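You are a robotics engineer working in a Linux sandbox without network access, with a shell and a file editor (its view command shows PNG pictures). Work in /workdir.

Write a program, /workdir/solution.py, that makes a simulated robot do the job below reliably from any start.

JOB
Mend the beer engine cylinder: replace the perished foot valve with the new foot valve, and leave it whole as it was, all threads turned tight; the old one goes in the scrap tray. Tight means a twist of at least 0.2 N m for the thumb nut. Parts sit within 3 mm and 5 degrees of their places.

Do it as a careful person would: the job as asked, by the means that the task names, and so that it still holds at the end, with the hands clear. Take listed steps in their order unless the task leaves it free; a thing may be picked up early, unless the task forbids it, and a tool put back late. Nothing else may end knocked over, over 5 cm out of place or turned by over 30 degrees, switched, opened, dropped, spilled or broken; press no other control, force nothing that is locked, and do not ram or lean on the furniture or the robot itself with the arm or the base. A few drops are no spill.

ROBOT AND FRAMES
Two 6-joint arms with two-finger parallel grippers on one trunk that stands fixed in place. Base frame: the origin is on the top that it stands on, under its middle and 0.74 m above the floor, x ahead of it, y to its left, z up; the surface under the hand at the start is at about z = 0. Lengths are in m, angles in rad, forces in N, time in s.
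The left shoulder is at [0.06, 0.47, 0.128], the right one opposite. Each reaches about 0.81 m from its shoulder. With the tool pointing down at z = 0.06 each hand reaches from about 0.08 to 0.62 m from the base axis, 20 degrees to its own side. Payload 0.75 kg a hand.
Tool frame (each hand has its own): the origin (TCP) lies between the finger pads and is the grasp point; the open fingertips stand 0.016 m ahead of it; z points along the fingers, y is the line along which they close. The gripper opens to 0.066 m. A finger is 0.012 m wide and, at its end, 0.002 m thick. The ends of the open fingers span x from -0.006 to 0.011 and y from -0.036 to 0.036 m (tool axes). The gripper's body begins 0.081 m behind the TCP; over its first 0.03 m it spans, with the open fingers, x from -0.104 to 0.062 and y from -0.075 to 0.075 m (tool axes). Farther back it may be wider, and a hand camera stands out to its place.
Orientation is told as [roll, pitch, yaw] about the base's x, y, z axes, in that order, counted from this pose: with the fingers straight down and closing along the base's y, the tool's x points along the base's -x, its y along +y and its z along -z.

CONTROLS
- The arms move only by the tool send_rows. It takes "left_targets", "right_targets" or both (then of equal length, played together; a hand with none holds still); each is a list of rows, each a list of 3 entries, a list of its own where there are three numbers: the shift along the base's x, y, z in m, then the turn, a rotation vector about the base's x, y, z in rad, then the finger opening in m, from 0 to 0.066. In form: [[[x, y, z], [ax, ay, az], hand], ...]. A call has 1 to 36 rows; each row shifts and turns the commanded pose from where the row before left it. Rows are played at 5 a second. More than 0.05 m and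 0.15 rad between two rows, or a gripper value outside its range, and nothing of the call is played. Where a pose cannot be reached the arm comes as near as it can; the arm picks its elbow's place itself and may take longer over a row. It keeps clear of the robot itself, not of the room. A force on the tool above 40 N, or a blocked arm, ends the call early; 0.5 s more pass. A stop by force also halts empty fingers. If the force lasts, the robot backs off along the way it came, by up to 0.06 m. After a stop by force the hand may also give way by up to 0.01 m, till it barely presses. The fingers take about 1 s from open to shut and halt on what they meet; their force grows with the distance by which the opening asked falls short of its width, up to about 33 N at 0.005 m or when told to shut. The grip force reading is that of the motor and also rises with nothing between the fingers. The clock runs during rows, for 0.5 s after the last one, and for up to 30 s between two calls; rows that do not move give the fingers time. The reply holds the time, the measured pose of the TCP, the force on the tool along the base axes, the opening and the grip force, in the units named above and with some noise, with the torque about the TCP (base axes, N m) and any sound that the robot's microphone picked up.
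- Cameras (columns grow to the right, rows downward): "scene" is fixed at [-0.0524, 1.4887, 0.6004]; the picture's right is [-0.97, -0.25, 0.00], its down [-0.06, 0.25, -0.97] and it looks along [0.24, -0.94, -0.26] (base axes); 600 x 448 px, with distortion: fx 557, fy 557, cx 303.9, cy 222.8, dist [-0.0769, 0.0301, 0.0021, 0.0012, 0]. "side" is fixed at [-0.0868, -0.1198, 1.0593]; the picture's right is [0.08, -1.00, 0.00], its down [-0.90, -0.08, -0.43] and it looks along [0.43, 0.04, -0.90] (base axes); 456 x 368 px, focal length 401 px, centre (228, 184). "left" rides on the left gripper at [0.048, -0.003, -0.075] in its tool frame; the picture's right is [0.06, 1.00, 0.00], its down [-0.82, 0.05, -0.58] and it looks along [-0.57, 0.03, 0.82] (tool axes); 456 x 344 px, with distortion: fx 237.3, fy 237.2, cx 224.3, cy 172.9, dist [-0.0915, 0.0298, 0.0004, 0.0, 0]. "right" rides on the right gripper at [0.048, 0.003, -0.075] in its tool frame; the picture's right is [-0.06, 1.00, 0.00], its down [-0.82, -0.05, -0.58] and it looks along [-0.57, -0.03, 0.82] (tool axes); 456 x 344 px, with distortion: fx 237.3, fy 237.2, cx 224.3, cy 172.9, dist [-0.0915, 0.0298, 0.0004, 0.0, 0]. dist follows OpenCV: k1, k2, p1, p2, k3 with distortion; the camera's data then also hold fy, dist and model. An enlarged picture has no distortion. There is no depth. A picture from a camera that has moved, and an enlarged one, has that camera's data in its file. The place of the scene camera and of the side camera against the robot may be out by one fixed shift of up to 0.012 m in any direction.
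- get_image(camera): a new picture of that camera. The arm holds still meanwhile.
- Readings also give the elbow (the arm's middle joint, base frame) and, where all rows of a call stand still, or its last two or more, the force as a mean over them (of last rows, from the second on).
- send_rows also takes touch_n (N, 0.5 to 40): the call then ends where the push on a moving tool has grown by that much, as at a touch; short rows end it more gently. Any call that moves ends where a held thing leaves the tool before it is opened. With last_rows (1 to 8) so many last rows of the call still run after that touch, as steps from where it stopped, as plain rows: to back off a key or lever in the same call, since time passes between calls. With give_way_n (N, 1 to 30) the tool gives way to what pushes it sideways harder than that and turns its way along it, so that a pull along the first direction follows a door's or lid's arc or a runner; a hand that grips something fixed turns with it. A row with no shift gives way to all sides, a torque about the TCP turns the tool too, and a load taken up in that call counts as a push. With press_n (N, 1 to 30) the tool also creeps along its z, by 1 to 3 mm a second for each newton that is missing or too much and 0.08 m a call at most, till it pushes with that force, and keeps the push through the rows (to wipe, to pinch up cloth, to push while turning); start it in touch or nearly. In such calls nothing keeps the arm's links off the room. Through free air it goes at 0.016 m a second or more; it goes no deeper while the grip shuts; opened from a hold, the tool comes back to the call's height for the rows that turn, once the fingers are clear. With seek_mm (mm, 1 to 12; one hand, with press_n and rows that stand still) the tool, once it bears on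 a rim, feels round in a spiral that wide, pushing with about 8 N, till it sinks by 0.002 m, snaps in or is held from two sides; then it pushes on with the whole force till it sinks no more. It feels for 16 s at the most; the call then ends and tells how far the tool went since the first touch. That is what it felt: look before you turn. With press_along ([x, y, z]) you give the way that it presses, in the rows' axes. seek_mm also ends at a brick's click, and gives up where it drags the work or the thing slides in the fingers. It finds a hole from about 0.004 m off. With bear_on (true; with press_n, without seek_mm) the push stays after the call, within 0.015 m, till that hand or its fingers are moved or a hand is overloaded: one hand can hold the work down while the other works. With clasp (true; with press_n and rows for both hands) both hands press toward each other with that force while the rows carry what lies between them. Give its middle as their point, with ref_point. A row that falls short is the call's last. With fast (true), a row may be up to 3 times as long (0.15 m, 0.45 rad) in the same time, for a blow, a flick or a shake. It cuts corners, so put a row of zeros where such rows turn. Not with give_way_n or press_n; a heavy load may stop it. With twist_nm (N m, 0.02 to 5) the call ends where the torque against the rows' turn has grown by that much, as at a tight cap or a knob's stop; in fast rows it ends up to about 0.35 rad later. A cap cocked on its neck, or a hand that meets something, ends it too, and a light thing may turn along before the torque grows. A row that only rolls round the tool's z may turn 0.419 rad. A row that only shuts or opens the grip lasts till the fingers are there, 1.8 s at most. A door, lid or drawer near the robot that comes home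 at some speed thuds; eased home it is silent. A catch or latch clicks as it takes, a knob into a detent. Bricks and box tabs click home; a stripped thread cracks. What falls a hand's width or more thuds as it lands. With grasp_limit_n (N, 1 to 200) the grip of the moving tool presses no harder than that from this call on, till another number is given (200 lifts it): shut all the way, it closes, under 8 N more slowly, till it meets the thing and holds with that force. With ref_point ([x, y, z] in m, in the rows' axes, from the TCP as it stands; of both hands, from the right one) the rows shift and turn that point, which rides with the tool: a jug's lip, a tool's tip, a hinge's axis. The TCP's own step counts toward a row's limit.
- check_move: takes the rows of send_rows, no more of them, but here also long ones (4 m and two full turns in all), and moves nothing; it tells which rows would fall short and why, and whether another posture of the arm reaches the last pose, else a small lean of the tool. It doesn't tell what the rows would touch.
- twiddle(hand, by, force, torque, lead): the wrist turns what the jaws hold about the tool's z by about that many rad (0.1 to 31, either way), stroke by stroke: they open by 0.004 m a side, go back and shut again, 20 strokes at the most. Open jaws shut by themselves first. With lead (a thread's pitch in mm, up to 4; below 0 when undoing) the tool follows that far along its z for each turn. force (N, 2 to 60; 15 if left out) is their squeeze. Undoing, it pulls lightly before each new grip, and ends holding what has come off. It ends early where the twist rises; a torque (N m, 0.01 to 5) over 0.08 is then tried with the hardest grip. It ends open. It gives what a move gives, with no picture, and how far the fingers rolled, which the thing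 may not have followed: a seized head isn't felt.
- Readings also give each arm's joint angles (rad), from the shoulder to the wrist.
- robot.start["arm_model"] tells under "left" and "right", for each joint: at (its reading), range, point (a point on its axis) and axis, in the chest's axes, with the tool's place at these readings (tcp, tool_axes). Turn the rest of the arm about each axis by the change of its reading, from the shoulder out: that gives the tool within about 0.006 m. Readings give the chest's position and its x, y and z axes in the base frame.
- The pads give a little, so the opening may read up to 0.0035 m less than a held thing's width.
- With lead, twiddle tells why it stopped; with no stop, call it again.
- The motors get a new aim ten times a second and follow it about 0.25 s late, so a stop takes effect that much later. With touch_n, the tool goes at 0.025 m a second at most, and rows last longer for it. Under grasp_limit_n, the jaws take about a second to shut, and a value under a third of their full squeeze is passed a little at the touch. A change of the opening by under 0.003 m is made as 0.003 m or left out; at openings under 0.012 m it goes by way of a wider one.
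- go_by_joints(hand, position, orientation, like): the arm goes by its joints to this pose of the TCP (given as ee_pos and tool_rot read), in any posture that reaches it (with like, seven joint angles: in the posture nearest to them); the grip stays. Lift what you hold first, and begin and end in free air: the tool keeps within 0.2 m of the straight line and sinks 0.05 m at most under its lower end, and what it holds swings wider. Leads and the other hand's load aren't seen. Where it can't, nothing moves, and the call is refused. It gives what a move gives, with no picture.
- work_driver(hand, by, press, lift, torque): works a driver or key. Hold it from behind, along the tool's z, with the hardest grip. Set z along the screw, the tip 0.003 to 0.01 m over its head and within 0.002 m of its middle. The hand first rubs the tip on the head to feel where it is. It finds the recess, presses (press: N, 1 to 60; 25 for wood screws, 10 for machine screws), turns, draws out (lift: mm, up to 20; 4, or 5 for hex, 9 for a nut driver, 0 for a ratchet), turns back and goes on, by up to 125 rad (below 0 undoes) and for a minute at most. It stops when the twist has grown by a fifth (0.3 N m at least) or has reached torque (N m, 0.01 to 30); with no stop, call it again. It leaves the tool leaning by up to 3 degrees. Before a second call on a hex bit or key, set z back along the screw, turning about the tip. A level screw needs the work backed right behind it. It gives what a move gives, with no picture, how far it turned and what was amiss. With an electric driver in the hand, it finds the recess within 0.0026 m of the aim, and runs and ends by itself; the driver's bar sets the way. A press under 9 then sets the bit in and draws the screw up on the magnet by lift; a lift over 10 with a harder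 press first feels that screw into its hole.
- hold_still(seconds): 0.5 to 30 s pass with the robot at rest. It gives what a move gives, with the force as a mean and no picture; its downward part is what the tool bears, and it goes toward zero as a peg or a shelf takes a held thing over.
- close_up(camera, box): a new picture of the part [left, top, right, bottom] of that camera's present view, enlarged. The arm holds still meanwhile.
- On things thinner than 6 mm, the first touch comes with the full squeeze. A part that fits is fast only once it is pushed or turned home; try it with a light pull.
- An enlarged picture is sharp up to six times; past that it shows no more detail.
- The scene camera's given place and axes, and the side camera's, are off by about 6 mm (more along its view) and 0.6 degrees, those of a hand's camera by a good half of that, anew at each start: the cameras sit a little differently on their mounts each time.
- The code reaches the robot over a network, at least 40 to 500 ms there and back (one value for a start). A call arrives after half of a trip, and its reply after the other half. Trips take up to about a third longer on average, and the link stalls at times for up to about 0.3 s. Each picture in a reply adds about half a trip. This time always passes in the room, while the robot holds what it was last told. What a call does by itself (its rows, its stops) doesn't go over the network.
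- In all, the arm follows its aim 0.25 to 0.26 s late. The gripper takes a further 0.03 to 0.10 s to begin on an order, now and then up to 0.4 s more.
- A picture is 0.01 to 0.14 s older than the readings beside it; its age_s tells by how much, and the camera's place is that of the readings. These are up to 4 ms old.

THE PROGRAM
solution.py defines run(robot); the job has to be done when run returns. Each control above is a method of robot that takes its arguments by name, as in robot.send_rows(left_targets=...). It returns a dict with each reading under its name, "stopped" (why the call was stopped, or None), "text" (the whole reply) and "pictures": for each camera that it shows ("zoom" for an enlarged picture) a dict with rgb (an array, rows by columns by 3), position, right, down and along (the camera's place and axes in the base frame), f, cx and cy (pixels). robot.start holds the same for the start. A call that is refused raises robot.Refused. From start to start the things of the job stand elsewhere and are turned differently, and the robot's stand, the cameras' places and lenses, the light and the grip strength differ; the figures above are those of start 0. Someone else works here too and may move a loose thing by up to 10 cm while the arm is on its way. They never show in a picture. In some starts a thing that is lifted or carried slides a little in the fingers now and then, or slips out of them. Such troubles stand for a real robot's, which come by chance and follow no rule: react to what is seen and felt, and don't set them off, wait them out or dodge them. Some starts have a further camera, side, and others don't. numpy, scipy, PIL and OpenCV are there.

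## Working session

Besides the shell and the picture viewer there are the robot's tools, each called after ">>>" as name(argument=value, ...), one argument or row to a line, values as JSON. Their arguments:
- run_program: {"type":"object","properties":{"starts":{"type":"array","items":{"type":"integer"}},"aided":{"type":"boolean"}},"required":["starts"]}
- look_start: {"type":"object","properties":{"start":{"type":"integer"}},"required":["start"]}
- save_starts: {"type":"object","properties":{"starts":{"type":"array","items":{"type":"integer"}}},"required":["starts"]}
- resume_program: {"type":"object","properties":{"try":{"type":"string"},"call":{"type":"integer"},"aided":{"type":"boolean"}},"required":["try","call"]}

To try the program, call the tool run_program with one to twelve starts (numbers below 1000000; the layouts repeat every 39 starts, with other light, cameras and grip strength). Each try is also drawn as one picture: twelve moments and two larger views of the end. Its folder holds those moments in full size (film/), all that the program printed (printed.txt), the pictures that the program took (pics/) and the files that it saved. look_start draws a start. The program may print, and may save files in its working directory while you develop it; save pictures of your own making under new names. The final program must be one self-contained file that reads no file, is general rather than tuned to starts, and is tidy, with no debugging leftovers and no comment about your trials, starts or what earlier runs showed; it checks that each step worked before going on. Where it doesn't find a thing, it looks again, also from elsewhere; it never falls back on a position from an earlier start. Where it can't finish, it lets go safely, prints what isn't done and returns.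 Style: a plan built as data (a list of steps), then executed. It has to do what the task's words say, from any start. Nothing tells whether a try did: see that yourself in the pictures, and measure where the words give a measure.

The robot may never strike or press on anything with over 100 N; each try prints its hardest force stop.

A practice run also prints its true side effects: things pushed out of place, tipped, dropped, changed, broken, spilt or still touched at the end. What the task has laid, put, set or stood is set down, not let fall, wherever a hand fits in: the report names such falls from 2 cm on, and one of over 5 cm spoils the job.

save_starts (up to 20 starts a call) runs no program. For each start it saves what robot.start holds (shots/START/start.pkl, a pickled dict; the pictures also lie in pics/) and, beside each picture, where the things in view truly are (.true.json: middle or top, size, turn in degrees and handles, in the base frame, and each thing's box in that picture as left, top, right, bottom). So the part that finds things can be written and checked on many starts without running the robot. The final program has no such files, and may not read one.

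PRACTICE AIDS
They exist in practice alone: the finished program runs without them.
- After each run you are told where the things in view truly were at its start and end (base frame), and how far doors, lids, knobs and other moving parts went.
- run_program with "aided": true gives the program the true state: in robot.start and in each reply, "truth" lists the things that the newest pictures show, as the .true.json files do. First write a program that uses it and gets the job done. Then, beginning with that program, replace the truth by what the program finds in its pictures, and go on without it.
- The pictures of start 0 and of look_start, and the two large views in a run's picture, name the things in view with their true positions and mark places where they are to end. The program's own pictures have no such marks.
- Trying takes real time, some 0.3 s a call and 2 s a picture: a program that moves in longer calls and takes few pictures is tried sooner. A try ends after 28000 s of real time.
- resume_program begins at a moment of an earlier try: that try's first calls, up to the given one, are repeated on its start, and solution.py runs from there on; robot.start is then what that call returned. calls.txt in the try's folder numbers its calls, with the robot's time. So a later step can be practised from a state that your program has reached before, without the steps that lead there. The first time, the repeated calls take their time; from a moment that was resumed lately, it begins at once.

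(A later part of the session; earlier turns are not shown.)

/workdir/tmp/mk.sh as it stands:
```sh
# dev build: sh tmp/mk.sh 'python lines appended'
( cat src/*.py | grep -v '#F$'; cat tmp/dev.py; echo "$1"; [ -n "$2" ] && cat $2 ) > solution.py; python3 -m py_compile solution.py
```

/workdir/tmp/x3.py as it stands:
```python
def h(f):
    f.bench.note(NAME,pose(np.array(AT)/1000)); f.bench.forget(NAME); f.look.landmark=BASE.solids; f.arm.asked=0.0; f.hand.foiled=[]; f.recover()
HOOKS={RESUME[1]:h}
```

>>> resume_program(
  try="047_start28",
  call=96,
)

```text
start 28: the program ran to its end; ended at 258 s after 53 calls; force stops 0; side effects: none; picture: runs/049_start28/film.png
truly, at the start (base frame, m): foot valve middle [0.328, 0.345, 0.017], turned -142.0 degrees; valve cage middle [0.266, 0.186, 0.047], turned -89.0 degrees; steel barrel middle [0.266, 0.186, 0.097], turned -89.0 degrees; piston middle [0.266, 0.186, 0.136], turned -89.0 degrees; top cover middle [0.266, 0.186, 0.165], turned -89.0 degrees; thumb nut middle [0.266, 0.236, 0.172], turned -89.0 degrees; thumb nut middle [0.267, 0.136, 0.172], turned -89.0 degrees; scrap tray top [0.409, 0.114, 0.004], turned -71.0 degrees; tasting glass middle [0.324, -0.619, 0.035], turned 91.0 degrees; tasting glass middle [0.236, -0.62, 0.035], turned 91.0 degrees; tasting glass middle [0.412, -0.618, 0.035], turned 91.0 degrees; red miniature middle [0.412, -0.703, 0.053], turned -89.0 degrees; valve spindle middle [0.346, -0.213, 0.043], turned 91.0 degrees; coil spring middle [0.288, -0.214, 0.037], turned 91.0 degrees; leaflet middle [0.591, -0.331, 0.133], turned -89.0 degrees; blue miniature middle [0.413, -0.769, 0.053], turned -89.0 degrees
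truly, at the end (base frame, m): foot valve middle [0.328, 0.345, 0.017], turned -142.0 degrees; valve cage middle [0.266, 0.186, 0.047], turned -89.0 degrees; steel barrel middle [0.266, 0.186, 0.098], turned -89.0 degrees; piston middle [0.266, 0.186, 0.136], turned -89.0 degrees; top cover middle [0.266, 0.186, 0.165], turned -89.0 degrees; thumb nut middle [0.127, 0.185, 0.007], turned -111.0 degrees; thumb nut middle [0.267, 0.136, 0.172], turned -89.0 degrees; scrap tray top [0.409, 0.114, 0.004], turned -71.0 degrees; scrap tray middle [0.409, 0.114, 0.013], turned -71.0 degrees; tasting glass middle [0.324, -0.619, 0.035], turned 91.0 degrees; tasting glass middle [0.236, -0.62, 0.035], turned 91.0 degrees; tasting glass middle [0.412, -0.618, 0.035], turned 91.0 degrees; sealing ring middle [0.287, -0.156, 0.033], turned 91.0 degrees; red miniature middle [0.412, -0.703, 0.053], turned -89.0 degrees; valve spindle middle [0.346, -0.213, 0.043], turned 91.0 degrees; coil spring middle [0.288, -0.214, 0.037], turned 91.0 degrees
```

```bash
cd /workdir && grep -v "glance\|_rack\|^      \[\|lowered" runs/049_start28/log.txt | sed 's/  */ /g' | cut -c1-140 | tail -22; sh tmp/mk.sh 'RESUME=("047_start32",3); LAST=4; NAME="right nut"; AT=(-45,-53.9,186.2)' tmp/x3.py
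```

```text
 [039_left_nut] share 0.00/0.00 n 0 d [-6. 3.5 12.4] [ 23.5 87.8 -23.5] at [-22. 41.5 177.5] tilt 90.0 yaw -55.6
 [040_left_nut] share 0.66/0.25 n 109 d [-3.8 9.7 17.3] [ 64.5 72.6 -64.1] at [-3.8 49.7 51.4] tilt 90.4 yaw 95.4
 [041_left_nut] share 0.00/0.00 n 0 d [-6. 3.5 12.4] [ 23.5 87.8 -23.5] at [ -6. -36.5 46.5] tilt 90.0 yaw -57.3
 [042_left_nut] share 0.27/0.21 n 79 d [11.6 2.8 17.6] [ 115.2 22.1 -115.6] at [-32. 34.9 17.7] tilt 89.8 yaw -154.5
 [043_left_nut] share 0.33/0.28 n 80 d [22.1 5.3 13.3] [-33.4 8.6 120.8] at [252. 19.4 13.4] tilt 28.2 yaw 122.0
 [044_left_nut] share 0.29/0.29 n 90 d [17.1 1.4 21.1] [-45.8 80.3 46.5] at [244.1 93.5 21.2] tilt 89.1 yaw 56.1
 [045_left_nut] share 0.29/0.28 n 92 d [ 18.7 -23.5 21.1] [-42.4 85.3 40.2] at [245.7 11.6 21.2] tilt 92.6 yaw -122.2
 [047_left_nut] share 0.44/0.43 n 139 d [ 8. 24.4 21.1] [ 66.9 73.9 -63.6] at [ 24. 62.4 186.2] tilt 92.7 yaw 92.9
 [048_left_nut] share 0.27/0.22 n 34 d [13.1 -5.6 15.8] [ 23. 82.8 -25.1] at [ -2.9 -43.6 180.9] tilt 85.0 yaw -31.2
 [049_left_nut] share 0.62/0.61 n 155 d [-10.7 3.3 -0.6] [ 0.3 -1.2 0. ] at [-26.7 41.3 164.5] tilt 1.3 yaw -0.0
 [050_left_nut] share 0.73/0.67 n 134 d [-0.8 -1. -1.1] [0.5 0.8 0.1] at [-27.5 40.3 163.5] tilt 0.9 yaw 0.0
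 choose room 0.008 clutter 0.00 yaw -30.0 lean [ 0. -0.] at [-27.1 40.1 183.1]
 choose room 0.008 clutter 0.00 yaw -30.0 lean [ 0. -0.] at [-27.1 40.1 183.1]
 choose room 0.008 clutter 0.00 yaw -30.0 lean [ 0. -0.] at [-27.1 40.1 183.1]
 [052_left_nut] share 0.53/0.50 n 307 d [-0.4 0.7 1.6] [0.8 1.1 0. ] at [-28. 41. 165.2] tilt 1.4 yaw 60.0
 grip at t=244 off [-0.6 0. -0.4] [-0.1 0.4 0.1] F [0.9, -0.7, 0.8] Tz 0.03 o 41.7 q5 0.48
 shut on left nut: 24.3
 choose room 0.028 clutter 0.00 yaw -59.9 lean [0. 0.5] at [-139.9 -0.1 18.9]
 [053_held] share 0.54/0.52 n 239 d [-0.5 0.1 0. ] [ 0. -1.2 0. ] at [-0.4 0.2 18.8] tilt 178.4 yaw 90.1
 bears t=254 off [0.5 0.3 0.3] [-0.2 0.4 -0.1] F [-1.7, 1.9, 8.6] Tz -0.01 o 24.3 q5 0.33
 [054_left_nut] share 0.52/0.51 n 275 d [-0.4 0.3 -0.8] [ 0.6 0.4 -0. ] at [-140. 0.6 -0.4] tilt 1.0 yaw 29.9
STEP 3 take off the right nut t=258 call 93 cpu 46
```

>>> resume_program(
  try="047_start32",
  call=202,
)

```text
start 32: the program ran to its end; ended at 416 s after 65 calls; force stops 0; side effects: none; picture: runs/050_start32/film.png
truly, at the start (base frame, m): foot valve middle [0.416, 0.128, 0.017], turned -167.0 degrees; steel barrel middle [0.294, 0.166, 0.097], turned -96.0 degrees; piston middle [0.294, 0.166, 0.136], turned -96.0 degrees; top cover middle [0.294, 0.166, 0.165], turned -96.0 degrees; thumb nut middle [0.299, 0.216, 0.172], turned -96.0 degrees; thumb nut middle [0.289, 0.117, 0.172], turned -96.0 degrees; scrap tray top [0.385, 0.007, 0.004], turned -128.0 degrees; leaflet middle [0.561, -0.382, 0.133], turned -96.0 degrees; tasting glass middle [0.352, -0.648, 0.035], turned 84.0 degrees; tasting glass middle [0.264, -0.64, 0.035], turned 84.0 degrees; valve spindle middle [0.33, -0.239,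 0.043], turned 84.0 degrees; red miniature middle [0.342, -0.733, 0.053], turned -96.0 degrees; coil spring middle [0.272, -0.233, 0.037], turned 84.0 degrees; tasting glass middle [0.176, -0.631, 0.035], turned 84.0 degrees; measure badge middle [0.336, -0.183, 0.022], turned -96.0 degrees; sealing ring middle [0.278, -0.176, 0.033], turned 84.0 degrees
truly, at the end (base frame, m): foot valve middle [0.416, 0.128, 0.017], turned -167.0 degrees; valve cage middle [0.294, 0.166, 0.047], turned -96.0 degrees; steel barrel middle [0.294, 0.166, 0.098], turned -96.0 degrees; piston middle [0.294, 0.166, 0.136], turned -96.0 degrees; top cover middle [0.294, 0.166, 0.165], turned -96.0 degrees; thumb nut middle [0.107, 0.18, 0.007], turned -163.0 degrees; thumb nut middle [0.313, 0.391, 0.007], turned 47.0 degrees; scrap tray top [0.385, 0.007, 0.004], turned -128.0 degrees; leaflet middle [0.561, -0.382, 0.133], turned -96.0 degrees; tasting glass middle [0.352, -0.648, 0.035], turned 84.0 degrees; tasting glass middle [0.264, -0.64, 0.035], turned 84.0 degrees; valve spindle middle [0.33, -0.239, 0.043], turned 84.0 degrees; red miniature middle [0.342, -0.733, 0.053], turned -96.0 degrees; coil spring middle [0.272, -0.233, 0.037], turned 84.0 degrees; tasting glass middle [0.176, -0.631, 0.035], turned 84.0 degrees; measure badge middle [0.336, -0.183, 0.022], turned -96.0 degrees
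```

```bash
cd /workdir && cp -r src old/src_050 && sh tmp/mk.sh 'LAST=99' && rm -rf runs/03* && df -h . | tail -1
```

```text
/dev/vda        252G  5.2G   77G   7% /
```

>>> run_program(
  starts=[403,404,405,406,407,408,409,410,411,412,413,414],
)

```text
start 403: the program ran to its end; ended at 1132 s after 852 calls; force stops 0; side effects: none; picture: runs/051_start403/film.png
truly, at the start (base frame, m): foot valve middle [0.537, 0.376, 0.017], turned 60.0 degrees; steel barrel middle [0.285, 0.168, 0.097], turned -96.0 degrees; piston middle [0.285, 0.168, 0.136], turned -96.0 degrees; top cover middle [0.285, 0.168, 0.165], turned -96.0 degrees; thumb nut middle [0.29, 0.217, 0.172], turned -96.0 degrees; thumb nut middle [0.28, 0.118, 0.172], turned -96.0 degrees; scrap tray top [0.383, -0.016, 0.004], turned -119.0 degrees; leaflet middle [0.551, -0.381, 0.133], turned -96.0 degrees; tasting glass middle [0.341, -0.647, 0.035], turned 84.0 degrees; valve spindle middle [0.32, -0.238, 0.043], turned 84.0 degrees; coil spring middle [0.262, -0.232, 0.037], turned 84.0 degrees; measure badge middle [0.326, -0.182, 0.022], turned -96.0 degrees; sealing ring middle [0.268, -0.174, 0.033], turned 84.0 degrees; leaflet middle [0.58, 0.091, 0.133], turned -97.0 degrees
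truly, at the end (base frame, m): foot valve middle [0.284, 0.169, 0.035], turned 15.0 degrees; valve cage middle [0.285, 0.168, 0.047], turned -96.0 degrees; steel barrel middle [0.285, 0.168, 0.097], turned -96.0 degrees; piston middle [0.284, 0.169, 0.136], turned -96.0 degrees; top cover middle [0.285, 0.168, 0.165], turned -96.0 degrees; thumb nut middle [0.29, 0.217, 0.172], turned 16.0 degrees; thumb nut middle [0.28, 0.118, 0.172], turned 139.0 degrees; perished foot valve middle [0.37, 0.0, 0.018], turned 157.0 degrees; scrap tray top [0.384, -0.016, 0.004], turned -119.0 degrees; leaflet middle [0.551, -0.381, 0.133], turned -96.0 degrees; tasting glass middle [0.341, -0.647, 0.035], turned 84.0 degrees; valve spindle middle [0.32, -0.238, 0.043], turned 84.0 degrees; coil spring middle [0.262, -0.232, 0.037], turned 84.0 degrees; measure badge middle [0.326, -0.182, 0.022], turned -96.0 degrees; sealing ring middle [0.268, -0.174, 0.033], turned 84.0 degrees
The cylinder is whole again with its new valve, and the old one is in the scrap tray.

start 404: the program ran to its end; ended at 1317 s after 803 calls; force stops 0; side effects: none; picture: runs/051_start404/film.png
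truly, at the start (base frame, m): foot valve middle [0.399, 0.034, 0.017], turned -66.0 degrees; steel barrel middle [0.305, 0.166, 0.097], turned -90.0 degrees; piston middle [0.305, 0.166, 0.136], turned -90.0 degrees; top cover middle [0.305, 0.166, 0.165], turned -90.0 degrees; thumb nut middle [0.305, 0.216, 0.172], turned -90.0 degrees; thumb nut middle [0.304, 0.116, 0.172], turned -90.0 degrees; scrap tray top [0.381, -0.061, 0.004], turned -89.0 degrees; tasting glass middle [0.262, -0.638, 0.035], turned 90.0 degrees; tasting glass middle [0.35, -0.639, 0.035], turned 90.0 degrees; tasting glass middle [0.438, -0.639, 0.035], turned 90.0 degrees; coil spring middle [0.32, -0.234, 0.037], turned 90.0 degrees; valve spindle middle [0.378, -0.234, 0.043], turned 90.0 degrees; red miniature middle [0.437, -0.724, 0.053], turned -90.0 degrees; leaflet middle [0.622, -0.354, 0.133], turned -90.0 degrees; sealing ring middle [0.321, -0.176, 0.033], turned 90.0 degrees; measure badge middle [0.379, -0.178, 0.022], turned -90.0 degrees
truly, at the end (base frame, m): foot valve middle [0.304, 0.167, 0.035], turned -65.0 degrees; valve cage middle [0.305, 0.167, 0.047], turned -91.0 degrees; steel barrel middle [0.304, 0.167, 0.097], turned -91.0 degrees; piston middle [0.303, 0.167, 0.136], turned -90.0 degrees; top cover middle [0.304, 0.167, 0.165], turned -90.0 degrees; thumb nut middle [0.305, 0.216, 0.172], turned 140.0 degrees; thumb nut middle [0.304, 0.116, 0.172], turned 39.0 degrees; perished foot valve middle [0.364, -0.041, 0.018], turned 149.0 degrees; scrap tray top [0.381, -0.061, 0.004], turned -89.0 degrees; tasting glass middle [0.262, -0.638, 0.035], turned 90.0 degrees; tasting glass middle [0.35, -0.639, 0.035], turned 90.0 degrees; tasting glass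 middle [0.438, -0.639, 0.035], turned 90.0 degrees; coil spring middle [0.32, -0.234, 0.037], turned 90.0 degrees; valve spindle middle [0.378, -0.234, 0.043], turned 90.0 degrees; red miniature middle [0.437, -0.724, 0.053], turned -90.0 degrees; leaflet middle [0.622, -0.354, 0.133], turned -90.0 degrees
The cylinder is whole again with its new valve, and the old one is in the scrap tray.

start 405: the program ran to its end; ended at 2950 s after 1735 calls; force stops 1, the hardest at 42 N; side effects: none; picture: runs/051_start405/film.png
truly, at the start (base frame, m): foot valve middle [0.199, 0.282, 0.017], turned 172.0 degrees; valve cage middle [0.262, 0.152, 0.047], turned -89.0 degrees; steel barrel middle [0.262, 0.152, 0.097], turned -89.0 degrees; piston middle [0.262, 0.151, 0.136], turned -89.0 degrees; top cover middle [0.262, 0.152, 0.165], turned -89.0 degrees; thumb nut middle [0.261, 0.201, 0.172], turned -89.0 degrees; thumb nut middle [0.264, 0.102, 0.172], turned -89.0 degrees; scrap tray top [0.378, 0.01, 0.004], turned -56.0 degrees; tasting glass middle [0.33, -0.652, 0.035], turned 91.0 degrees; tasting glass middle [0.242, -0.654, 0.035], turned 91.0 degrees; valve spindle middle [0.347, -0.247, 0.043], turned 91.0 degrees; coil spring middle [0.289, -0.248, 0.037], turned 91.0 degrees; tasting glass middle [0.418, -0.65, 0.035], turned 91.0 degrees; leaflet middle [0.594, -0.36, 0.133], turned -89.0 degrees; leaflet middle [0.577, 0.193, 0.133], turned -85.0 degrees; red miniature middle [0.419, -0.735, 0.053], turned -89.0 degrees
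truly, at the end (base frame, m): foot valve middle [0.262, 0.152, 0.035], turned 113.0 degrees; valve cage middle [0.263, 0.153, 0.047], turned -88.0 degrees; steel barrel middle [0.263, 0.153, 0.098], turned -89.0 degrees; piston middle [0.263, 0.151, 0.136], turned -88.0 degrees; top cover middle [0.263, 0.151, 0.166], turned -89.0 degrees; thumb nut middle [0.261, 0.201, 0.174], turned 145.0 degrees; thumb nut middle [0.264, 0.101, 0.171], turned 149.0 degrees; perished foot valve middle [0.377, 0.009, 0.021], turned -88.0 degrees; scrap tray top [0.378, 0.01, 0.004], turned -56.0 degrees; tasting glass middle [0.33, -0.652, 0.035], turned 91.0 degrees; tasting glass middle [0.242, -0.654, 0.035], turned 91.0 degrees; valve spindle middle [0.347, -0.247, 0.043], turned 91.0 degrees; coil spring middle [0.289, -0.248, 0.037], turned 91.0 degrees; tasting glass middle [0.418, -0.65, 0.035], turned 91.0 degrees; leaflet middle [0.594, -0.36, 0.133], turned -89.0 degrees; red miniature middle [0.419, -0.735, 0.053], turned -89.0 degrees
Trouble while trying to run the left nut down: the arm was stopped (stopped in row 5 (left hand): the held thing left the tool; the commanded pose is now the measured one)
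Trouble while trying to tighten the nuts: the nuts do not come tight
Trouble while trying to tighten the nuts: the nuts do not come tight
Trouble while trying to tighten the nuts: the arm was stopped (stopped in row 7 (left hand): the arm was blocked (hand on something outside); the commanded pose is now the measured one)
Trouble while trying to tighten the nuts: the arm was stopped (stopped in row 6 (left hand): the force on the tool passed its limit at 42 N (the readings are from after the stop); the commanded pose is now the measured one)
Trouble while trying to tighten the nuts: the arm was stopped (stopped in row 2 (left hand): the held thing left the tool; the commanded pose is now the measured one)
The cylinder is whole again with its new valve, and the old one is in the scrap tray.

start 406: the program ran to its end; ended at 1079 s after 751 calls; force stops 0; side effects: none; picture: runs/051_start406/film.png
truly, at the start (base frame, m): foot valve middle [0.356, 0.308, 0.017], turned 61.0 degrees; valve cage middle [0.252, 0.194, 0.047], turned -90.0 degrees; steel barrel middle [0.252, 0.194, 0.097], turned -90.0 degrees; piston middle [0.252, 0.194, 0.136], turned -90.0 degrees; top cover middle [0.252, 0.194, 0.165], turned -90.0 degrees; thumb nut middle [0.252, 0.244, 0.172], turned -90.0 degrees; thumb nut middle [0.252, 0.144, 0.172], turned -90.0 degrees; scrap tray top [0.322, -0.056, 0.004], turned -84.0 degrees; tasting glass middle [0.301, -0.611, 0.035], turned 90.0 degrees; tasting glass middle [0.213, -0.611, 0.035], turned 90.0 degrees; tasting glass middle [0.389, -0.611, 0.035], turned 90.0 degrees; red miniature middle [0.388, -0.696, 0.053], turned -90.0 degrees; leaflet middle [0.571, -0.326, 0.133], turned -90.0 degrees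; valve spindle middle [0.327, -0.206, 0.043], turned 90.0 degrees; coil spring middle [0.269, -0.206, 0.037], turned 90.0 degrees; blue miniature middle [0.389, -0.762, 0.053], turned -90.0 degrees
truly, at the end (base frame, m): foot valve middle [0.252, 0.195, 0.035], turned 25.0 degrees; valve cage middle [0.252, 0.193, 0.047], turned -90.0 degrees; steel barrel middle [0.252, 0.194, 0.097], turned -90.0 degrees; piston middle [0.252, 0.195, 0.136], turned -90.0 degrees; top cover middle [0.252, 0.194, 0.165], turned -90.0 degrees; thumb nut middle [0.252, 0.244, 0.172], turned -51.0 degrees; thumb nut middle [0.252, 0.144, 0.172], turned 73.0 degrees; perished foot valve middle [0.299, -0.042, 0.018], turned 164.0 degrees; scrap tray top [0.322, -0.056, 0.004], turned -84.0 degrees; tasting glass middle [0.301, -0.611, 0.035], turned 90.0 degrees; tasting glass middle [0.213, -0.611, 0.035], turned 90.0 degrees; tasting glass middle [0.389, -0.611, 0.035], turned 90.0 degrees; red miniature middle [0.388, -0.696, 0.053], turned -90.0 degrees; leaflet middle [0.571, -0.326, 0.133], turned -90.0 degrees; valve spindle middle [0.327, -0.206, 0.043], turned 90.0 degrees; coil spring middle [0.269, -0.206, 0.037], turned 90.0 degrees
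The cylinder is whole again with its new valve, and the old one is in the scrap tray.

start 407: the program ran to its end; ended at 1005 s after 791 calls; force stops 0; side effects: none; picture: runs/051_start407/film.png
truly, at the start (base frame, m): foot valve middle [0.294, 0.319, 0.017], turned -180.0 degrees; valve cage middle [0.251, 0.19, 0.047], turned -89.0 degrees; steel barrel middle [0.251, 0.19, 0.097], turned -89.0 degrees; piston middle [0.251, 0.19, 0.136], turned -89.0 degrees; top cover middle [0.251, 0.19, 0.165], turned -89.0 degrees; thumb nut middle [0.25, 0.24, 0.172], turned -89.0 degrees; thumb nut middle [0.253, 0.14, 0.172], turned -89.0 degrees; scrap tray top [0.331, 0.038, 0.004], turned 112.0 degrees; tasting glass middle [0.318, -0.614, 0.035], turned 91.0 degrees; tasting glass middle [0.23, -0.616, 0.035], turned 91.0 degrees; tasting glass middle [0.406, -0.612, 0.035], turned 91.0 degrees; red miniature middle [0.407, -0.697, 0.053], turned -89.0 degrees; valve spindle middle [0.336, -0.208, 0.043], turned 91.0 degrees; coil spring middle [0.278, -0.209, 0.037], turned 91.0 degrees; leaflet middle [0.582, -0.322, 0.133], turned -89.0 degrees; blue miniature middle [0.409, -0.763, 0.053], turned -89.0 degrees
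truly, at the end (base frame, m): foot valve middle [0.252, 0.191, 0.035], turned -154.0 degrees; valve cage middle [0.252, 0.191, 0.047], turned -89.0 degrees; steel barrel middle [0.252, 0.192, 0.097], turned -167.0 degrees; piston middle [0.251, 0.191, 0.136], turned -93.0 degrees; top cover middle [0.251, 0.191, 0.165], turned -89.0 degrees; thumb nut middle [0.25, 0.24, 0.172], turned -171.0 degrees; thumb nut middle [0.253, 0.14, 0.172], turned -15.0 degrees; perished foot valve middle [0.329, 0.036, 0.021], turned -31.0 degrees; scrap tray top [0.33, 0.039, 0.004], turned 112.0 degrees; tasting glass middle [0.318, -0.614, 0.035], turned 91.0 degrees; tasting glass middle [0.23, -0.616, 0.035], turned 91.0 degrees; tasting glass middle [0.406, -0.612, 0.035], turned 91.0 degrees; red miniature middle [0.407, -0.697, 0.053], turned -89.0 degrees; valve spindle middle [0.336, -0.208, 0.043], turned 91.0 degrees; coil spring middle [0.278, -0.209, 0.037], turned 91.0 degrees; leaflet middle [0.582, -0.322, 0.133], turned -89.0 degrees
Trouble while trying to put back the barrel: the arm was stopped (stopped in row 9 (left hand): the held thing left the tool; the commanded pose is now the measured one)
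The cylinder is whole again with its new valve, and the old one is in the scrap tray.

start 408: the program ran to its end; ended at 1096 s after 724 calls; force stops 0; side effects: none; picture: runs/051_start408/film.png
truly, at the start (base frame, m): foot valve middle [0.212, 0.326, 0.017], turned -70.0 degrees; valve cage middle [0.221, 0.187, 0.047], turned -85.0 degrees; steel barrel middle [0.221, 0.187, 0.097], turned -85.0 degrees; piston middle [0.221, 0.187, 0.136], turned -85.0 degrees; top cover middle [0.221, 0.187, 0.165], turned -85.0 degrees; thumb nut middle [0.217, 0.237, 0.172], turned -85.0 degrees; thumb nut middle [0.225, 0.138, 0.172], turned -85.0 degrees; scrap tray top [0.313, -0.046, 0.004], turned -95.0 degrees; tasting glass middle [0.335, -0.611, 0.035], turned 95.0 degrees; tasting glass middle [0.247, -0.618, 0.035], turned 95.0 degrees; tasting glass middle [0.422, -0.604, 0.035], turned 95.0 degrees; red miniature middle [0.428, -0.689, 0.053], turned -85.0 degrees; valve spindle middle [0.328, -0.205, 0.043], turned 95.0 degrees; coil spring middle [0.271, -0.21, 0.037], turned 95.0 degrees; leaflet middle [0.581, -0.305, 0.133], turned -85.0 degrees; leaflet middle [0.538, 0.194, 0.133], turned -82.0 degrees
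truly, at the end (base frame, m): foot valve middle [0.221, 0.187, 0.035], turned 20.0 degrees; valve cage middle [0.222, 0.187, 0.047], turned -85.0 degrees; steel barrel middle [0.221, 0.187, 0.097], turned -85.0 degrees; piston middle [0.221, 0.187, 0.136], turned -85.0 degrees; top cover middle [0.221, 0.188, 0.165], turned -86.0 degrees; thumb nut middle [0.217, 0.237, 0.172], turned -23.0 degrees; thumb nut middle [0.225, 0.138, 0.172], turned 149.0 degrees; perished foot valve middle [0.313, -0.047, 0.021], turned -7.0 degrees; scrap tray top [0.313, -0.046, 0.004], turned -95.0 degrees; tasting glass middle [0.335, -0.611, 0.035], turned 95.0 degrees; tasting glass middle [0.247, -0.618, 0.035], turned 95.0 degrees; tasting glass middle [0.422, -0.604, 0.035], turned 95.0 degrees; red miniature middle [0.428, -0.689, 0.053], turned -85.0 degrees; valve spindle middle [0.328, -0.205, 0.043], turned 95.0 degrees; coil spring middle [0.271, -0.21, 0.037], turned 95.0 degrees; leaflet middle [0.538, 0.194, 0.133], turned -82.0 degrees
The cylinder is whole again with its new valve, and the old one is in the scrap tray.

start 409: the program ran to its end; ended at 1081 s after 823 calls; force stops 0; side effects: none; picture: runs/051_start409/film.png
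truly, at the start (base frame, m): foot valve middle [0.514, 0.365, 0.025], turned 24.0 degrees; steel barrel middle [0.322, 0.144, 0.097], turned -93.0 degrees; piston middle [0.322, 0.144, 0.136], turned -93.0 degrees; top cover middle [0.322, 0.144, 0.165], turned -93.0 degrees; thumb nut middle [0.325, 0.194, 0.172], turned -93.0 degrees; thumb nut middle [0.32, 0.094, 0.172], turned -93.0 degrees; scrap tray top [0.296, -0.021, 0.004], turned 10.0 degrees; coil spring middle [0.318, -0.257, 0.037], turned 87.0 degrees; tasting glass middle [0.327, -0.663, 0.035], turned 87.0 degrees; valve spindle middle [0.376, -0.26, 0.043], turned 87.0 degrees; tasting glass middle [0.239, -0.658, 0.035], turned 87.0 degrees; tasting glass middle [0.415, -0.667, 0.035], turned 87.0 degrees; leaflet middle [0.612, -0.393, 0.133], turned -93.0 degrees; sealing ring middle [0.321, -0.199, 0.033], turned 87.0 degrees; measure badge middle [0.379, -0.204, 0.022], turned -93.0 degrees; red miniature middle [0.409, -0.752, 0.053], turned -93.0 degrees
truly, at the end (base frame, m): foot valve middle [0.322, 0.145, 0.035], turned -4.0 degrees; valve cage middle [0.323, 0.144, 0.047], turned -93.0 degrees; steel barrel middle [0.322, 0.144, 0.097], turned -93.0 degrees; piston middle [0.322, 0.144, 0.136], turned -93.0 degrees; top cover middle [0.323, 0.144, 0.165], turned -94.0 degrees; thumb nut middle [0.325, 0.194, 0.172], turned -139.0 degrees; thumb nut middle [0.32, 0.094, 0.172], turned 113.0 degrees; perished foot valve middle [0.297, -0.023, 0.021], turned -98.0 degrees; scrap tray top [0.296, -0.021, 0.004], turned 10.0 degrees; coil spring middle [0.318, -0.257, 0.037], turned 87.0 degrees; tasting glass middle [0.327, -0.663, 0.035], turned 87.0 degrees; valve spindle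 middle [0.376, -0.26, 0.043], turned 87.0 degrees; tasting glass middle [0.239, -0.658, 0.035], turned 87.0 degrees; tasting glass middle [0.415, -0.667, 0.035], turned 87.0 degrees; leaflet middle [0.612, -0.393, 0.133], turned -93.0 degrees; sealing ring middle [0.321, -0.199, 0.033], turned 87.0 degrees
The cylinder is whole again with its new valve, and the old one is in the scrap tray.

start 410: the program ran to its end; ended at 1124 s after 717 calls; force stops 0; side effects: none; picture: runs/051_start410/film.png
truly, at the start (base frame, m): foot valve middle [0.115, 0.221, 0.017], turned 137.0 degrees; valve cage middle [0.215, 0.168, 0.047], turned -85.0 degrees; steel barrel middle [0.215, 0.168, 0.097], turned -85.0 degrees; piston middle [0.215, 0.168, 0.136], turned -85.0 degrees; top cover middle [0.215, 0.168, 0.165], turned -85.0 degrees; thumb nut middle [0.21, 0.218, 0.172], turned -85.0 degrees; thumb nut middle [0.22, 0.119, 0.172], turned -85.0 degrees; scrap tray top [0.329, -0.001, 0.004], turned -106.0 degrees; tasting glass middle [0.337, -0.629, 0.035], turned 95.0 degrees; tasting glass middle [0.249, -0.637, 0.035], turned 95.0 degrees; leaflet middle [0.514, 0.237, 0.133], turned -86.0 degrees; tasting glass middle [0.424, -0.621, 0.035], turned 95.0 degrees; valve spindle middle [0.326, -0.223, 0.043], turned 95.0 degrees; coil spring middle [0.269, -0.228, 0.037], turned 95.0 degrees; red miniature middle [0.431, -0.705, 0.053], turned -85.0 degrees; leaflet middle [0.58, -0.32, 0.133], turned -85.0 degrees
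truly, at the end (base frame, m): foot valve middle [0.214, 0.169, 0.035], turned 137.0 degrees; valve cage middle [0.215, 0.169, 0.047], turned -85.0 degrees; steel barrel middle [0.215, 0.17, 0.097], turned -85.0 degrees; piston middle [0.215, 0.169, 0.136], turned -85.0 degrees; top cover middle [0.215, 0.169, 0.165], turned -85.0 degrees; thumb nut middle [0.21, 0.218, 0.172], turned 7.0 degrees; thumb nut middle [0.22, 0.119, 0.172], turned -26.0 degrees; perished foot valve middle [0.338, 0.028, 0.018], turned 58.0 degrees; scrap tray top [0.327, -0.001, 0.004], turned -106.0 degrees; tasting glass middle [0.337, -0.629, 0.035], turned 95.0 degrees; tasting glass middle [0.249, -0.637, 0.035], turned 95.0 degrees; tasting glass middle [0.424, -0.621, 0.035], turned 95.0 degrees; leaflet middle [0.514, 0.237, 0.133], turned -86.0 degrees; valve spindle middle [0.326, -0.223, 0.043], turned 95.0 degrees; coil spring middle [0.269, -0.228, 0.037], turned 95.0 degrees; red miniature middle [0.431, -0.705, 0.053], turned -85.0 degrees
The cylinder is whole again with its new valve, and the old one is in the scrap tray.

start 411: the program ran to its end; ended at 1084 s after 790 calls; force stops 0; side effects: none; picture: runs/051_start411/film.png
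truly, at the start (base frame, m): foot valve middle [0.439, 0.235, 0.014], turned 172.0 degrees; steel barrel middle [0.285, 0.164, 0.097], turned -93.0 degrees; piston middle [0.285, 0.164, 0.136], turned -93.0 degrees; top cover middle [0.285, 0.164, 0.165], turned -93.0 degrees; thumb nut middle [0.288, 0.214, 0.172], turned -93.0 degrees; thumb nut middle [0.282, 0.114, 0.172], turned -93.0 degrees; scrap tray top [0.348, 0.017, 0.004], turned 59.0 degrees; tasting glass middle [0.288, -0.643, 0.035], turned 87.0 degrees; tasting glass middle [0.376, -0.648, 0.035], turned 87.0 degrees; valve spindle middle [0.337, -0.24, 0.043], turned 87.0 degrees; leaflet middle [0.574, -0.373, 0.133], turned -93.0 degrees; coil spring middle [0.279, -0.237, 0.037], turned 87.0 degrees; red miniature middle [0.37, -0.733, 0.053], turned -93.0 degrees; leaflet middle [0.585, 0.157, 0.133], turned -92.0 degrees; sealing ring middle [0.283, -0.179, 0.033], turned 87.0 degrees; measure badge middle [0.341, -0.184, 0.022], turned -93.0 degrees
truly, at the end (base frame, m): foot valve middle [0.284, 0.164, 0.035], turned 88.0 degrees; valve cage middle [0.284, 0.164, 0.047], turned -93.0 degrees; steel barrel middle [0.285, 0.164, 0.097], turned -93.0 degrees; piston middle [0.285, 0.164, 0.136], turned -93.0 degrees; top cover middle [0.284, 0.164, 0.165], turned -93.0 degrees; thumb nut middle [0.288, 0.214, 0.172], turned -57.0 degrees; thumb nut middle [0.282, 0.114, 0.172], turned 21.0 degrees; perished foot valve middle [0.358, 0.045, 0.018], turned 31.0 degrees; scrap tray top [0.344, 0.016, 0.004], turned 59.0 degrees; tasting glass middle [0.288, -0.643, 0.035], turned 87.0 degrees; tasting glass middle [0.376, -0.648, 0.035], turned 87.0 degrees; valve spindle middle [0.337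, -0.24, 0.043], turned 87.0 degrees; leaflet middle [0.574, -0.373, 0.133], turned -93.0 degrees; coil spring middle [0.279, -0.237, 0.037], turned 87.0 degrees; red miniature middle [0.37, -0.733, 0.053], turned -93.0 degrees; sealing ring middle [0.283, -0.179, 0.033], turned 87.0 degrees
The cylinder is whole again with its new valve, and the old one is in the scrap tray.

start 412: the program ran to its end; ended at 1128 s after 726 calls; force stops 0; side effects: none; picture: runs/051_start412/film.png
truly, at the start (base frame, m): foot valve middle [0.263, 0.333, 0.017], turned -117.0 degrees; valve cage middle [0.241, 0.198, 0.047], turned -87.0 degrees; steel barrel middle [0.241, 0.198, 0.097], turned -87.0 degrees; piston middle [0.241, 0.198, 0.136], turned -87.0 degrees; top cover middle [0.241, 0.198, 0.165], turned -87.0 degrees; thumb nut middle [0.238, 0.248, 0.172], turned -87.0 degrees; thumb nut middle [0.243, 0.149, 0.172], turned -87.0 degrees; scrap tray top [0.31, -0.014, 0.004], turned -70.0 degrees; tasting glass middle [0.324, -0.604, 0.035], turned 93.0 degrees; tasting glass middle [0.236, -0.608, 0.035], turned 93.0 degrees; tasting glass middle [0.412, -0.6, 0.035], turned 93.0 degrees; red miniature middle [0.415, -0.685, 0.053], turned -87.0 degrees; valve spindle middle [0.333, -0.198, 0.043], turned 93.0 degrees; coil spring middle [0.275, -0.2, 0.037], turned 93.0 degrees; leaflet middle [0.582, -0.307, 0.133], turned -87.0 degrees; blue miniature middle [0.418, -0.751, 0.053], turned -87.0 degrees
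truly, at the end (base frame, m): foot valve middle [0.241, 0.198, 0.035], turned 155.0 degrees; valve cage middle [0.24, 0.198, 0.047], turned -88.0 degrees; steel barrel middle [0.241, 0.199, 0.097], turned -88.0 degrees; piston middle [0.242, 0.198, 0.136], turned -88.0 degrees; top cover middle [0.241, 0.198, 0.165], turned -88.0 degrees; thumb nut middle [0.238, 0.248, 0.172], turned 25.0 degrees; thumb nut middle [0.243, 0.149, 0.172], turned -67.0 degrees; perished foot valve middle [0.309, -0.014, 0.021], turned -97.0 degrees; scrap tray top [0.31, -0.014, 0.004], turned -70.0 degrees; tasting glass middle [0.324, -0.604, 0.035], turned 93.0 degrees; tasting glass middle [0.236, -0.608, 0.035], turned 93.0 degrees; tasting glass middle [0.412, -0.6, 0.035], turned 93.0 degrees; red miniature middle [0.415, -0.685, 0.053], turned -87.0 degrees; valve spindle middle [0.333, -0.198, 0.043], turned 93.0 degrees; coil spring middle [0.275, -0.2, 0.037], turned 93.0 degrees; leaflet middle [0.582, -0.307, 0.133], turned -87.0 degrees
The cylinder is whole again with its new valve, and the old one is in the scrap tray.

start 413: the program ran to its end; ended at 983 s after 752 calls; force stops 0; side effects: none; picture: runs/051_start413/film.png
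truly, at the start (base frame, m): foot valve middle [0.365, 0.06, 0.017], turned -163.0 degrees; steel barrel middle [0.285, 0.215, 0.097], turned -94.0 degrees; piston middle [0.285, 0.215, 0.136], turned -94.0 degrees; top cover middle [0.285, 0.215, 0.165], turned -94.0 degrees; thumb nut middle [0.288, 0.265, 0.172], turned -94.0 degrees; thumb nut middle [0.281, 0.165, 0.172], turned -94.0 degrees; scrap tray top [0.416, 0.221, 0.004], turned 131.0 degrees; tasting glass middle [0.276, -0.592, 0.035], turned 86.0 degrees; tasting glass middle [0.364, -0.598, 0.035], turned 86.0 degrees; tasting glass middle [0.188, -0.585, 0.035], turned 86.0 degrees; red miniature middle [0.357, -0.683, 0.053], turned -94.0 degrees; scrap tray middle [0.416, 0.221, 0.013], turned 131.0 degrees; leaflet middle [0.566, -0.326, 0.133], turned -94.0 degrees; valve spindle middle [0.332, -0.19, 0.043], turned 86.0 degrees; blue miniature middle [0.352, -0.748, 0.053], turned -94.0 degrees; coil spring middle [0.274, -0.185, 0.037], turned 86.0 degrees
truly, at the end (base frame, m): foot valve middle [0.285, 0.215, 0.035], turned 176.0 degrees; steel barrel middle [0.285, 0.215, 0.097], turned -94.0 degrees; piston middle [0.286, 0.215, 0.136], turned -94.0 degrees; top cover middle [0.285, 0.214, 0.165], turned -94.0 degrees; thumb nut middle [0.288, 0.265, 0.172], turned -81.0 degrees; thumb nut middle [0.281, 0.165, 0.172], turned -5.0 degrees; perished foot valve middle [0.403, 0.247, 0.018], turned 44.0 degrees; scrap tray top [0.416, 0.221, 0.004], turned 131.0 degrees; tasting glass middle [0.276, -0.592, 0.035], turned 86.0 degrees; tasting glass middle [0.364, -0.598, 0.035], turned 86.0 degrees; tasting glass middle [0.188, -0.585, 0.035], turned 86.0 degrees; red miniature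 middle [0.357, -0.683, 0.053], turned -94.0 degrees; scrap tray middle [0.416, 0.221, 0.013], turned 131.0 degrees; leaflet middle [0.566, -0.326, 0.133], turned -94.0 degrees; valve spindle middle [0.332, -0.19, 0.043], turned 86.0 degrees; blue miniature middle [0.352, -0.748, 0.053], turned -94.0 degrees
The cylinder is whole again with its new valve, and the old one is in the scrap tray.

start 414: the program ran to its end; ended at 1074 s after 773 calls; force stops 0; side effects: none; picture: runs/051_start414/film.png
truly, at the start (base frame, m): foot valve middle [0.417, 0.269, 0.017], turned 38.0 degrees; valve cage middle [0.303, 0.187, 0.047], turned -91.0 degrees; steel barrel middle [0.303, 0.187, 0.097], turned -91.0 degrees; piston middle [0.303, 0.187, 0.136], turned -91.0 degrees; top cover middle [0.303, 0.187, 0.165], turned -91.0 degrees; thumb nut middle [0.304, 0.237, 0.172], turned -91.0 degrees; thumb nut middle [0.302, 0.137, 0.172], turned -91.0 degrees; scrap tray top [0.396, 0.037, 0.004], turned 170.0 degrees; tasting glass middle [0.334, -0.619, 0.035], turned 89.0 degrees; tasting glass middle [0.246, -0.617, 0.035], turned 89.0 degrees; tasting glass middle [0.422, -0.621, 0.035], turned 89.0 degrees; coil spring middle [0.312, -0.213, 0.037], turned 89.0 degrees; red miniature middle [0.419, -0.706, 0.053], turned -91.0 degrees; valve spindle middle [0.37, -0.214, 0.043], turned 89.0 degrees; leaflet middle [0.611, -0.34, 0.133], turned -91.0 degrees; blue miniature middle [0.418, -0.772, 0.053], turned -91.0 degrees
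truly, at the end (base frame, m): foot valve middle [0.303, 0.187, 0.035], turned 39.0 degrees; valve cage middle [0.303, 0.188, 0.047], turned -91.0 degrees; steel barrel middle [0.304, 0.188, 0.097], turned -89.0 degrees; piston middle [0.303, 0.188, 0.136], turned -91.0 degrees; top cover middle [0.303, 0.188, 0.165], turned -92.0 degrees; thumb nut middle [0.304, 0.237, 0.172], turned 47.0 degrees; thumb nut middle [0.302, 0.137, 0.172], turned -57.0 degrees; perished foot valve middle [0.396, 0.037, 0.021], turned -85.0 degrees; scrap tray top [0.396, 0.037, 0.004], turned 170.0 degrees; tasting glass middle [0.334, -0.619, 0.035], turned 89.0 degrees; tasting glass middle [0.246, -0.617, 0.035], turned 89.0 degrees; tasting glass middle [0.422, -0.621, 0.035], turned 89.0 degrees; red miniature middle [0.419, -0.706, 0.053], turned -91.0 degrees; coil spring middle [0.312, -0.213, 0.037], turned 89.0 degrees; valve spindle middle [0.37, -0.214, 0.043], turned 89.0 degrees; leaflet middle [0.611, -0.34, 0.133], turned -91.0 degrees
The cylinder is whole again with its new valve, and the old one is in the scrap tray.
```

```bash
cd /workdir; awk '/STEP 14/{k=1} k' runs/051_start405/log.txt | grep "STEP\|TROUBLE\|height\|STOP\|SOUND\|DROPPED\|BEARS" | sed 's/  */ /g; s/\[ /[/g; s/ \]/]/g; s/(the readings.*//; s/stopped in row//; s/(left hand)//' | cut -c1-150 | head -70
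```

```text
STEP 14 run the left nut down t=756 call 481 cpu 42
 STOP  5 : the held thing left the tool; the commanded pose is now the measured one
TROUBLE the arm was stopped ( 5 : the held thing left the tool; the commanded pose is now the measured one) t 780.5 call 495 at [-112. 9.1 105.3] ['ru
 DROPPED left nut [-112. 9.7 86.6]
 height left nut 1.4 []
 height left nut 0.0 []
STEP 15 run the right nut down t=885 call 556 cpu 49
 height right nut 5.1 []
 height right nut 0.3 []
STEP 16 tighten the nuts t=1018 call 632 cpu 52
 height right nut 1.0 []
 height left nut 0.2 []
 height right nut 0.8 []
 height left nut -0.6 []
 height right nut 0.2 []
 height left nut -1.1 []
 STOP  29 : the torque grew by the amount asked; the commanded pose is now the measured one
 height right nut -0.2 []
 height left nut -1.3 []
 height right nut -0.9 []
 STOP  30 : the torque grew by the amount asked; the commanded pose is now the measured one
 height left nut -1.8 []
 height right nut -1.0 []
 STOP  7 : the torque grew by the amount asked; the commanded pose is now the measured one
 height left nut -1.8 []
 height right nut -1.2 []
 STOP  7 : the torque grew by the amount asked; the commanded pose is now the measured one
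 height left nut -2.8 []
 height right nut -1.0 []
 height left nut -3.0 []
 height left nut -2.8 []
 height left nut -0.4 []
 height right nut -1.2 []
 height right nut 0.2 []
 height right nut 0.3 []
 height left nut -0.6 []
 height right nut -0.1 []
 height left nut -0.9 []
 height right nut -0.4 []
 height left nut -1.4 []
TROUBLE the nuts do not come tight t 1699.9 call 1016 at [-0.3 49.4 183.1] ['tighten:2015']
 height right nut -1.6 []
 STOP  16 : the torque grew by the amount asked; the commanded pose is now the measured one
 height left nut -1.5 []
 height right nut -1.1 []
 STOP  10 : the torque grew by the amount asked; the commanded pose is now the measured one
 height left nut -2.0 []
 height right nut -1.1 []
 STOP  3 : the torque grew by the amount asked; the commanded pose is now the measured one
 height left nut -2.8 []
 height right nut -1.1 []
 height left nut -3.0 []
 height left nut -2.7 []
 height left nut -0.5 []
 height right nut -1.3 []
 height right nut 0.1 []
 height right nut 0.3 []
 height left nut -0.5 []
 height right nut 0.3 []
 height left nut -1.0 []
 height right nut -0.6 []
 height left nut -1.4 []
 height right nut -0.9 []
 STOP  15 : the torque grew by the amount asked; the commanded pose is now the measured one
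 height left nut -1.9 []
 height right nut -1.3 []
 STOP  5 : the torque grew by the amount asked; the commanded pose is now the measured one
 height left nut -1.9 []
 height right nut -1.3 []
 STOP  3 : the torque grew by the amount asked; the commanded pose is now the measured one
```

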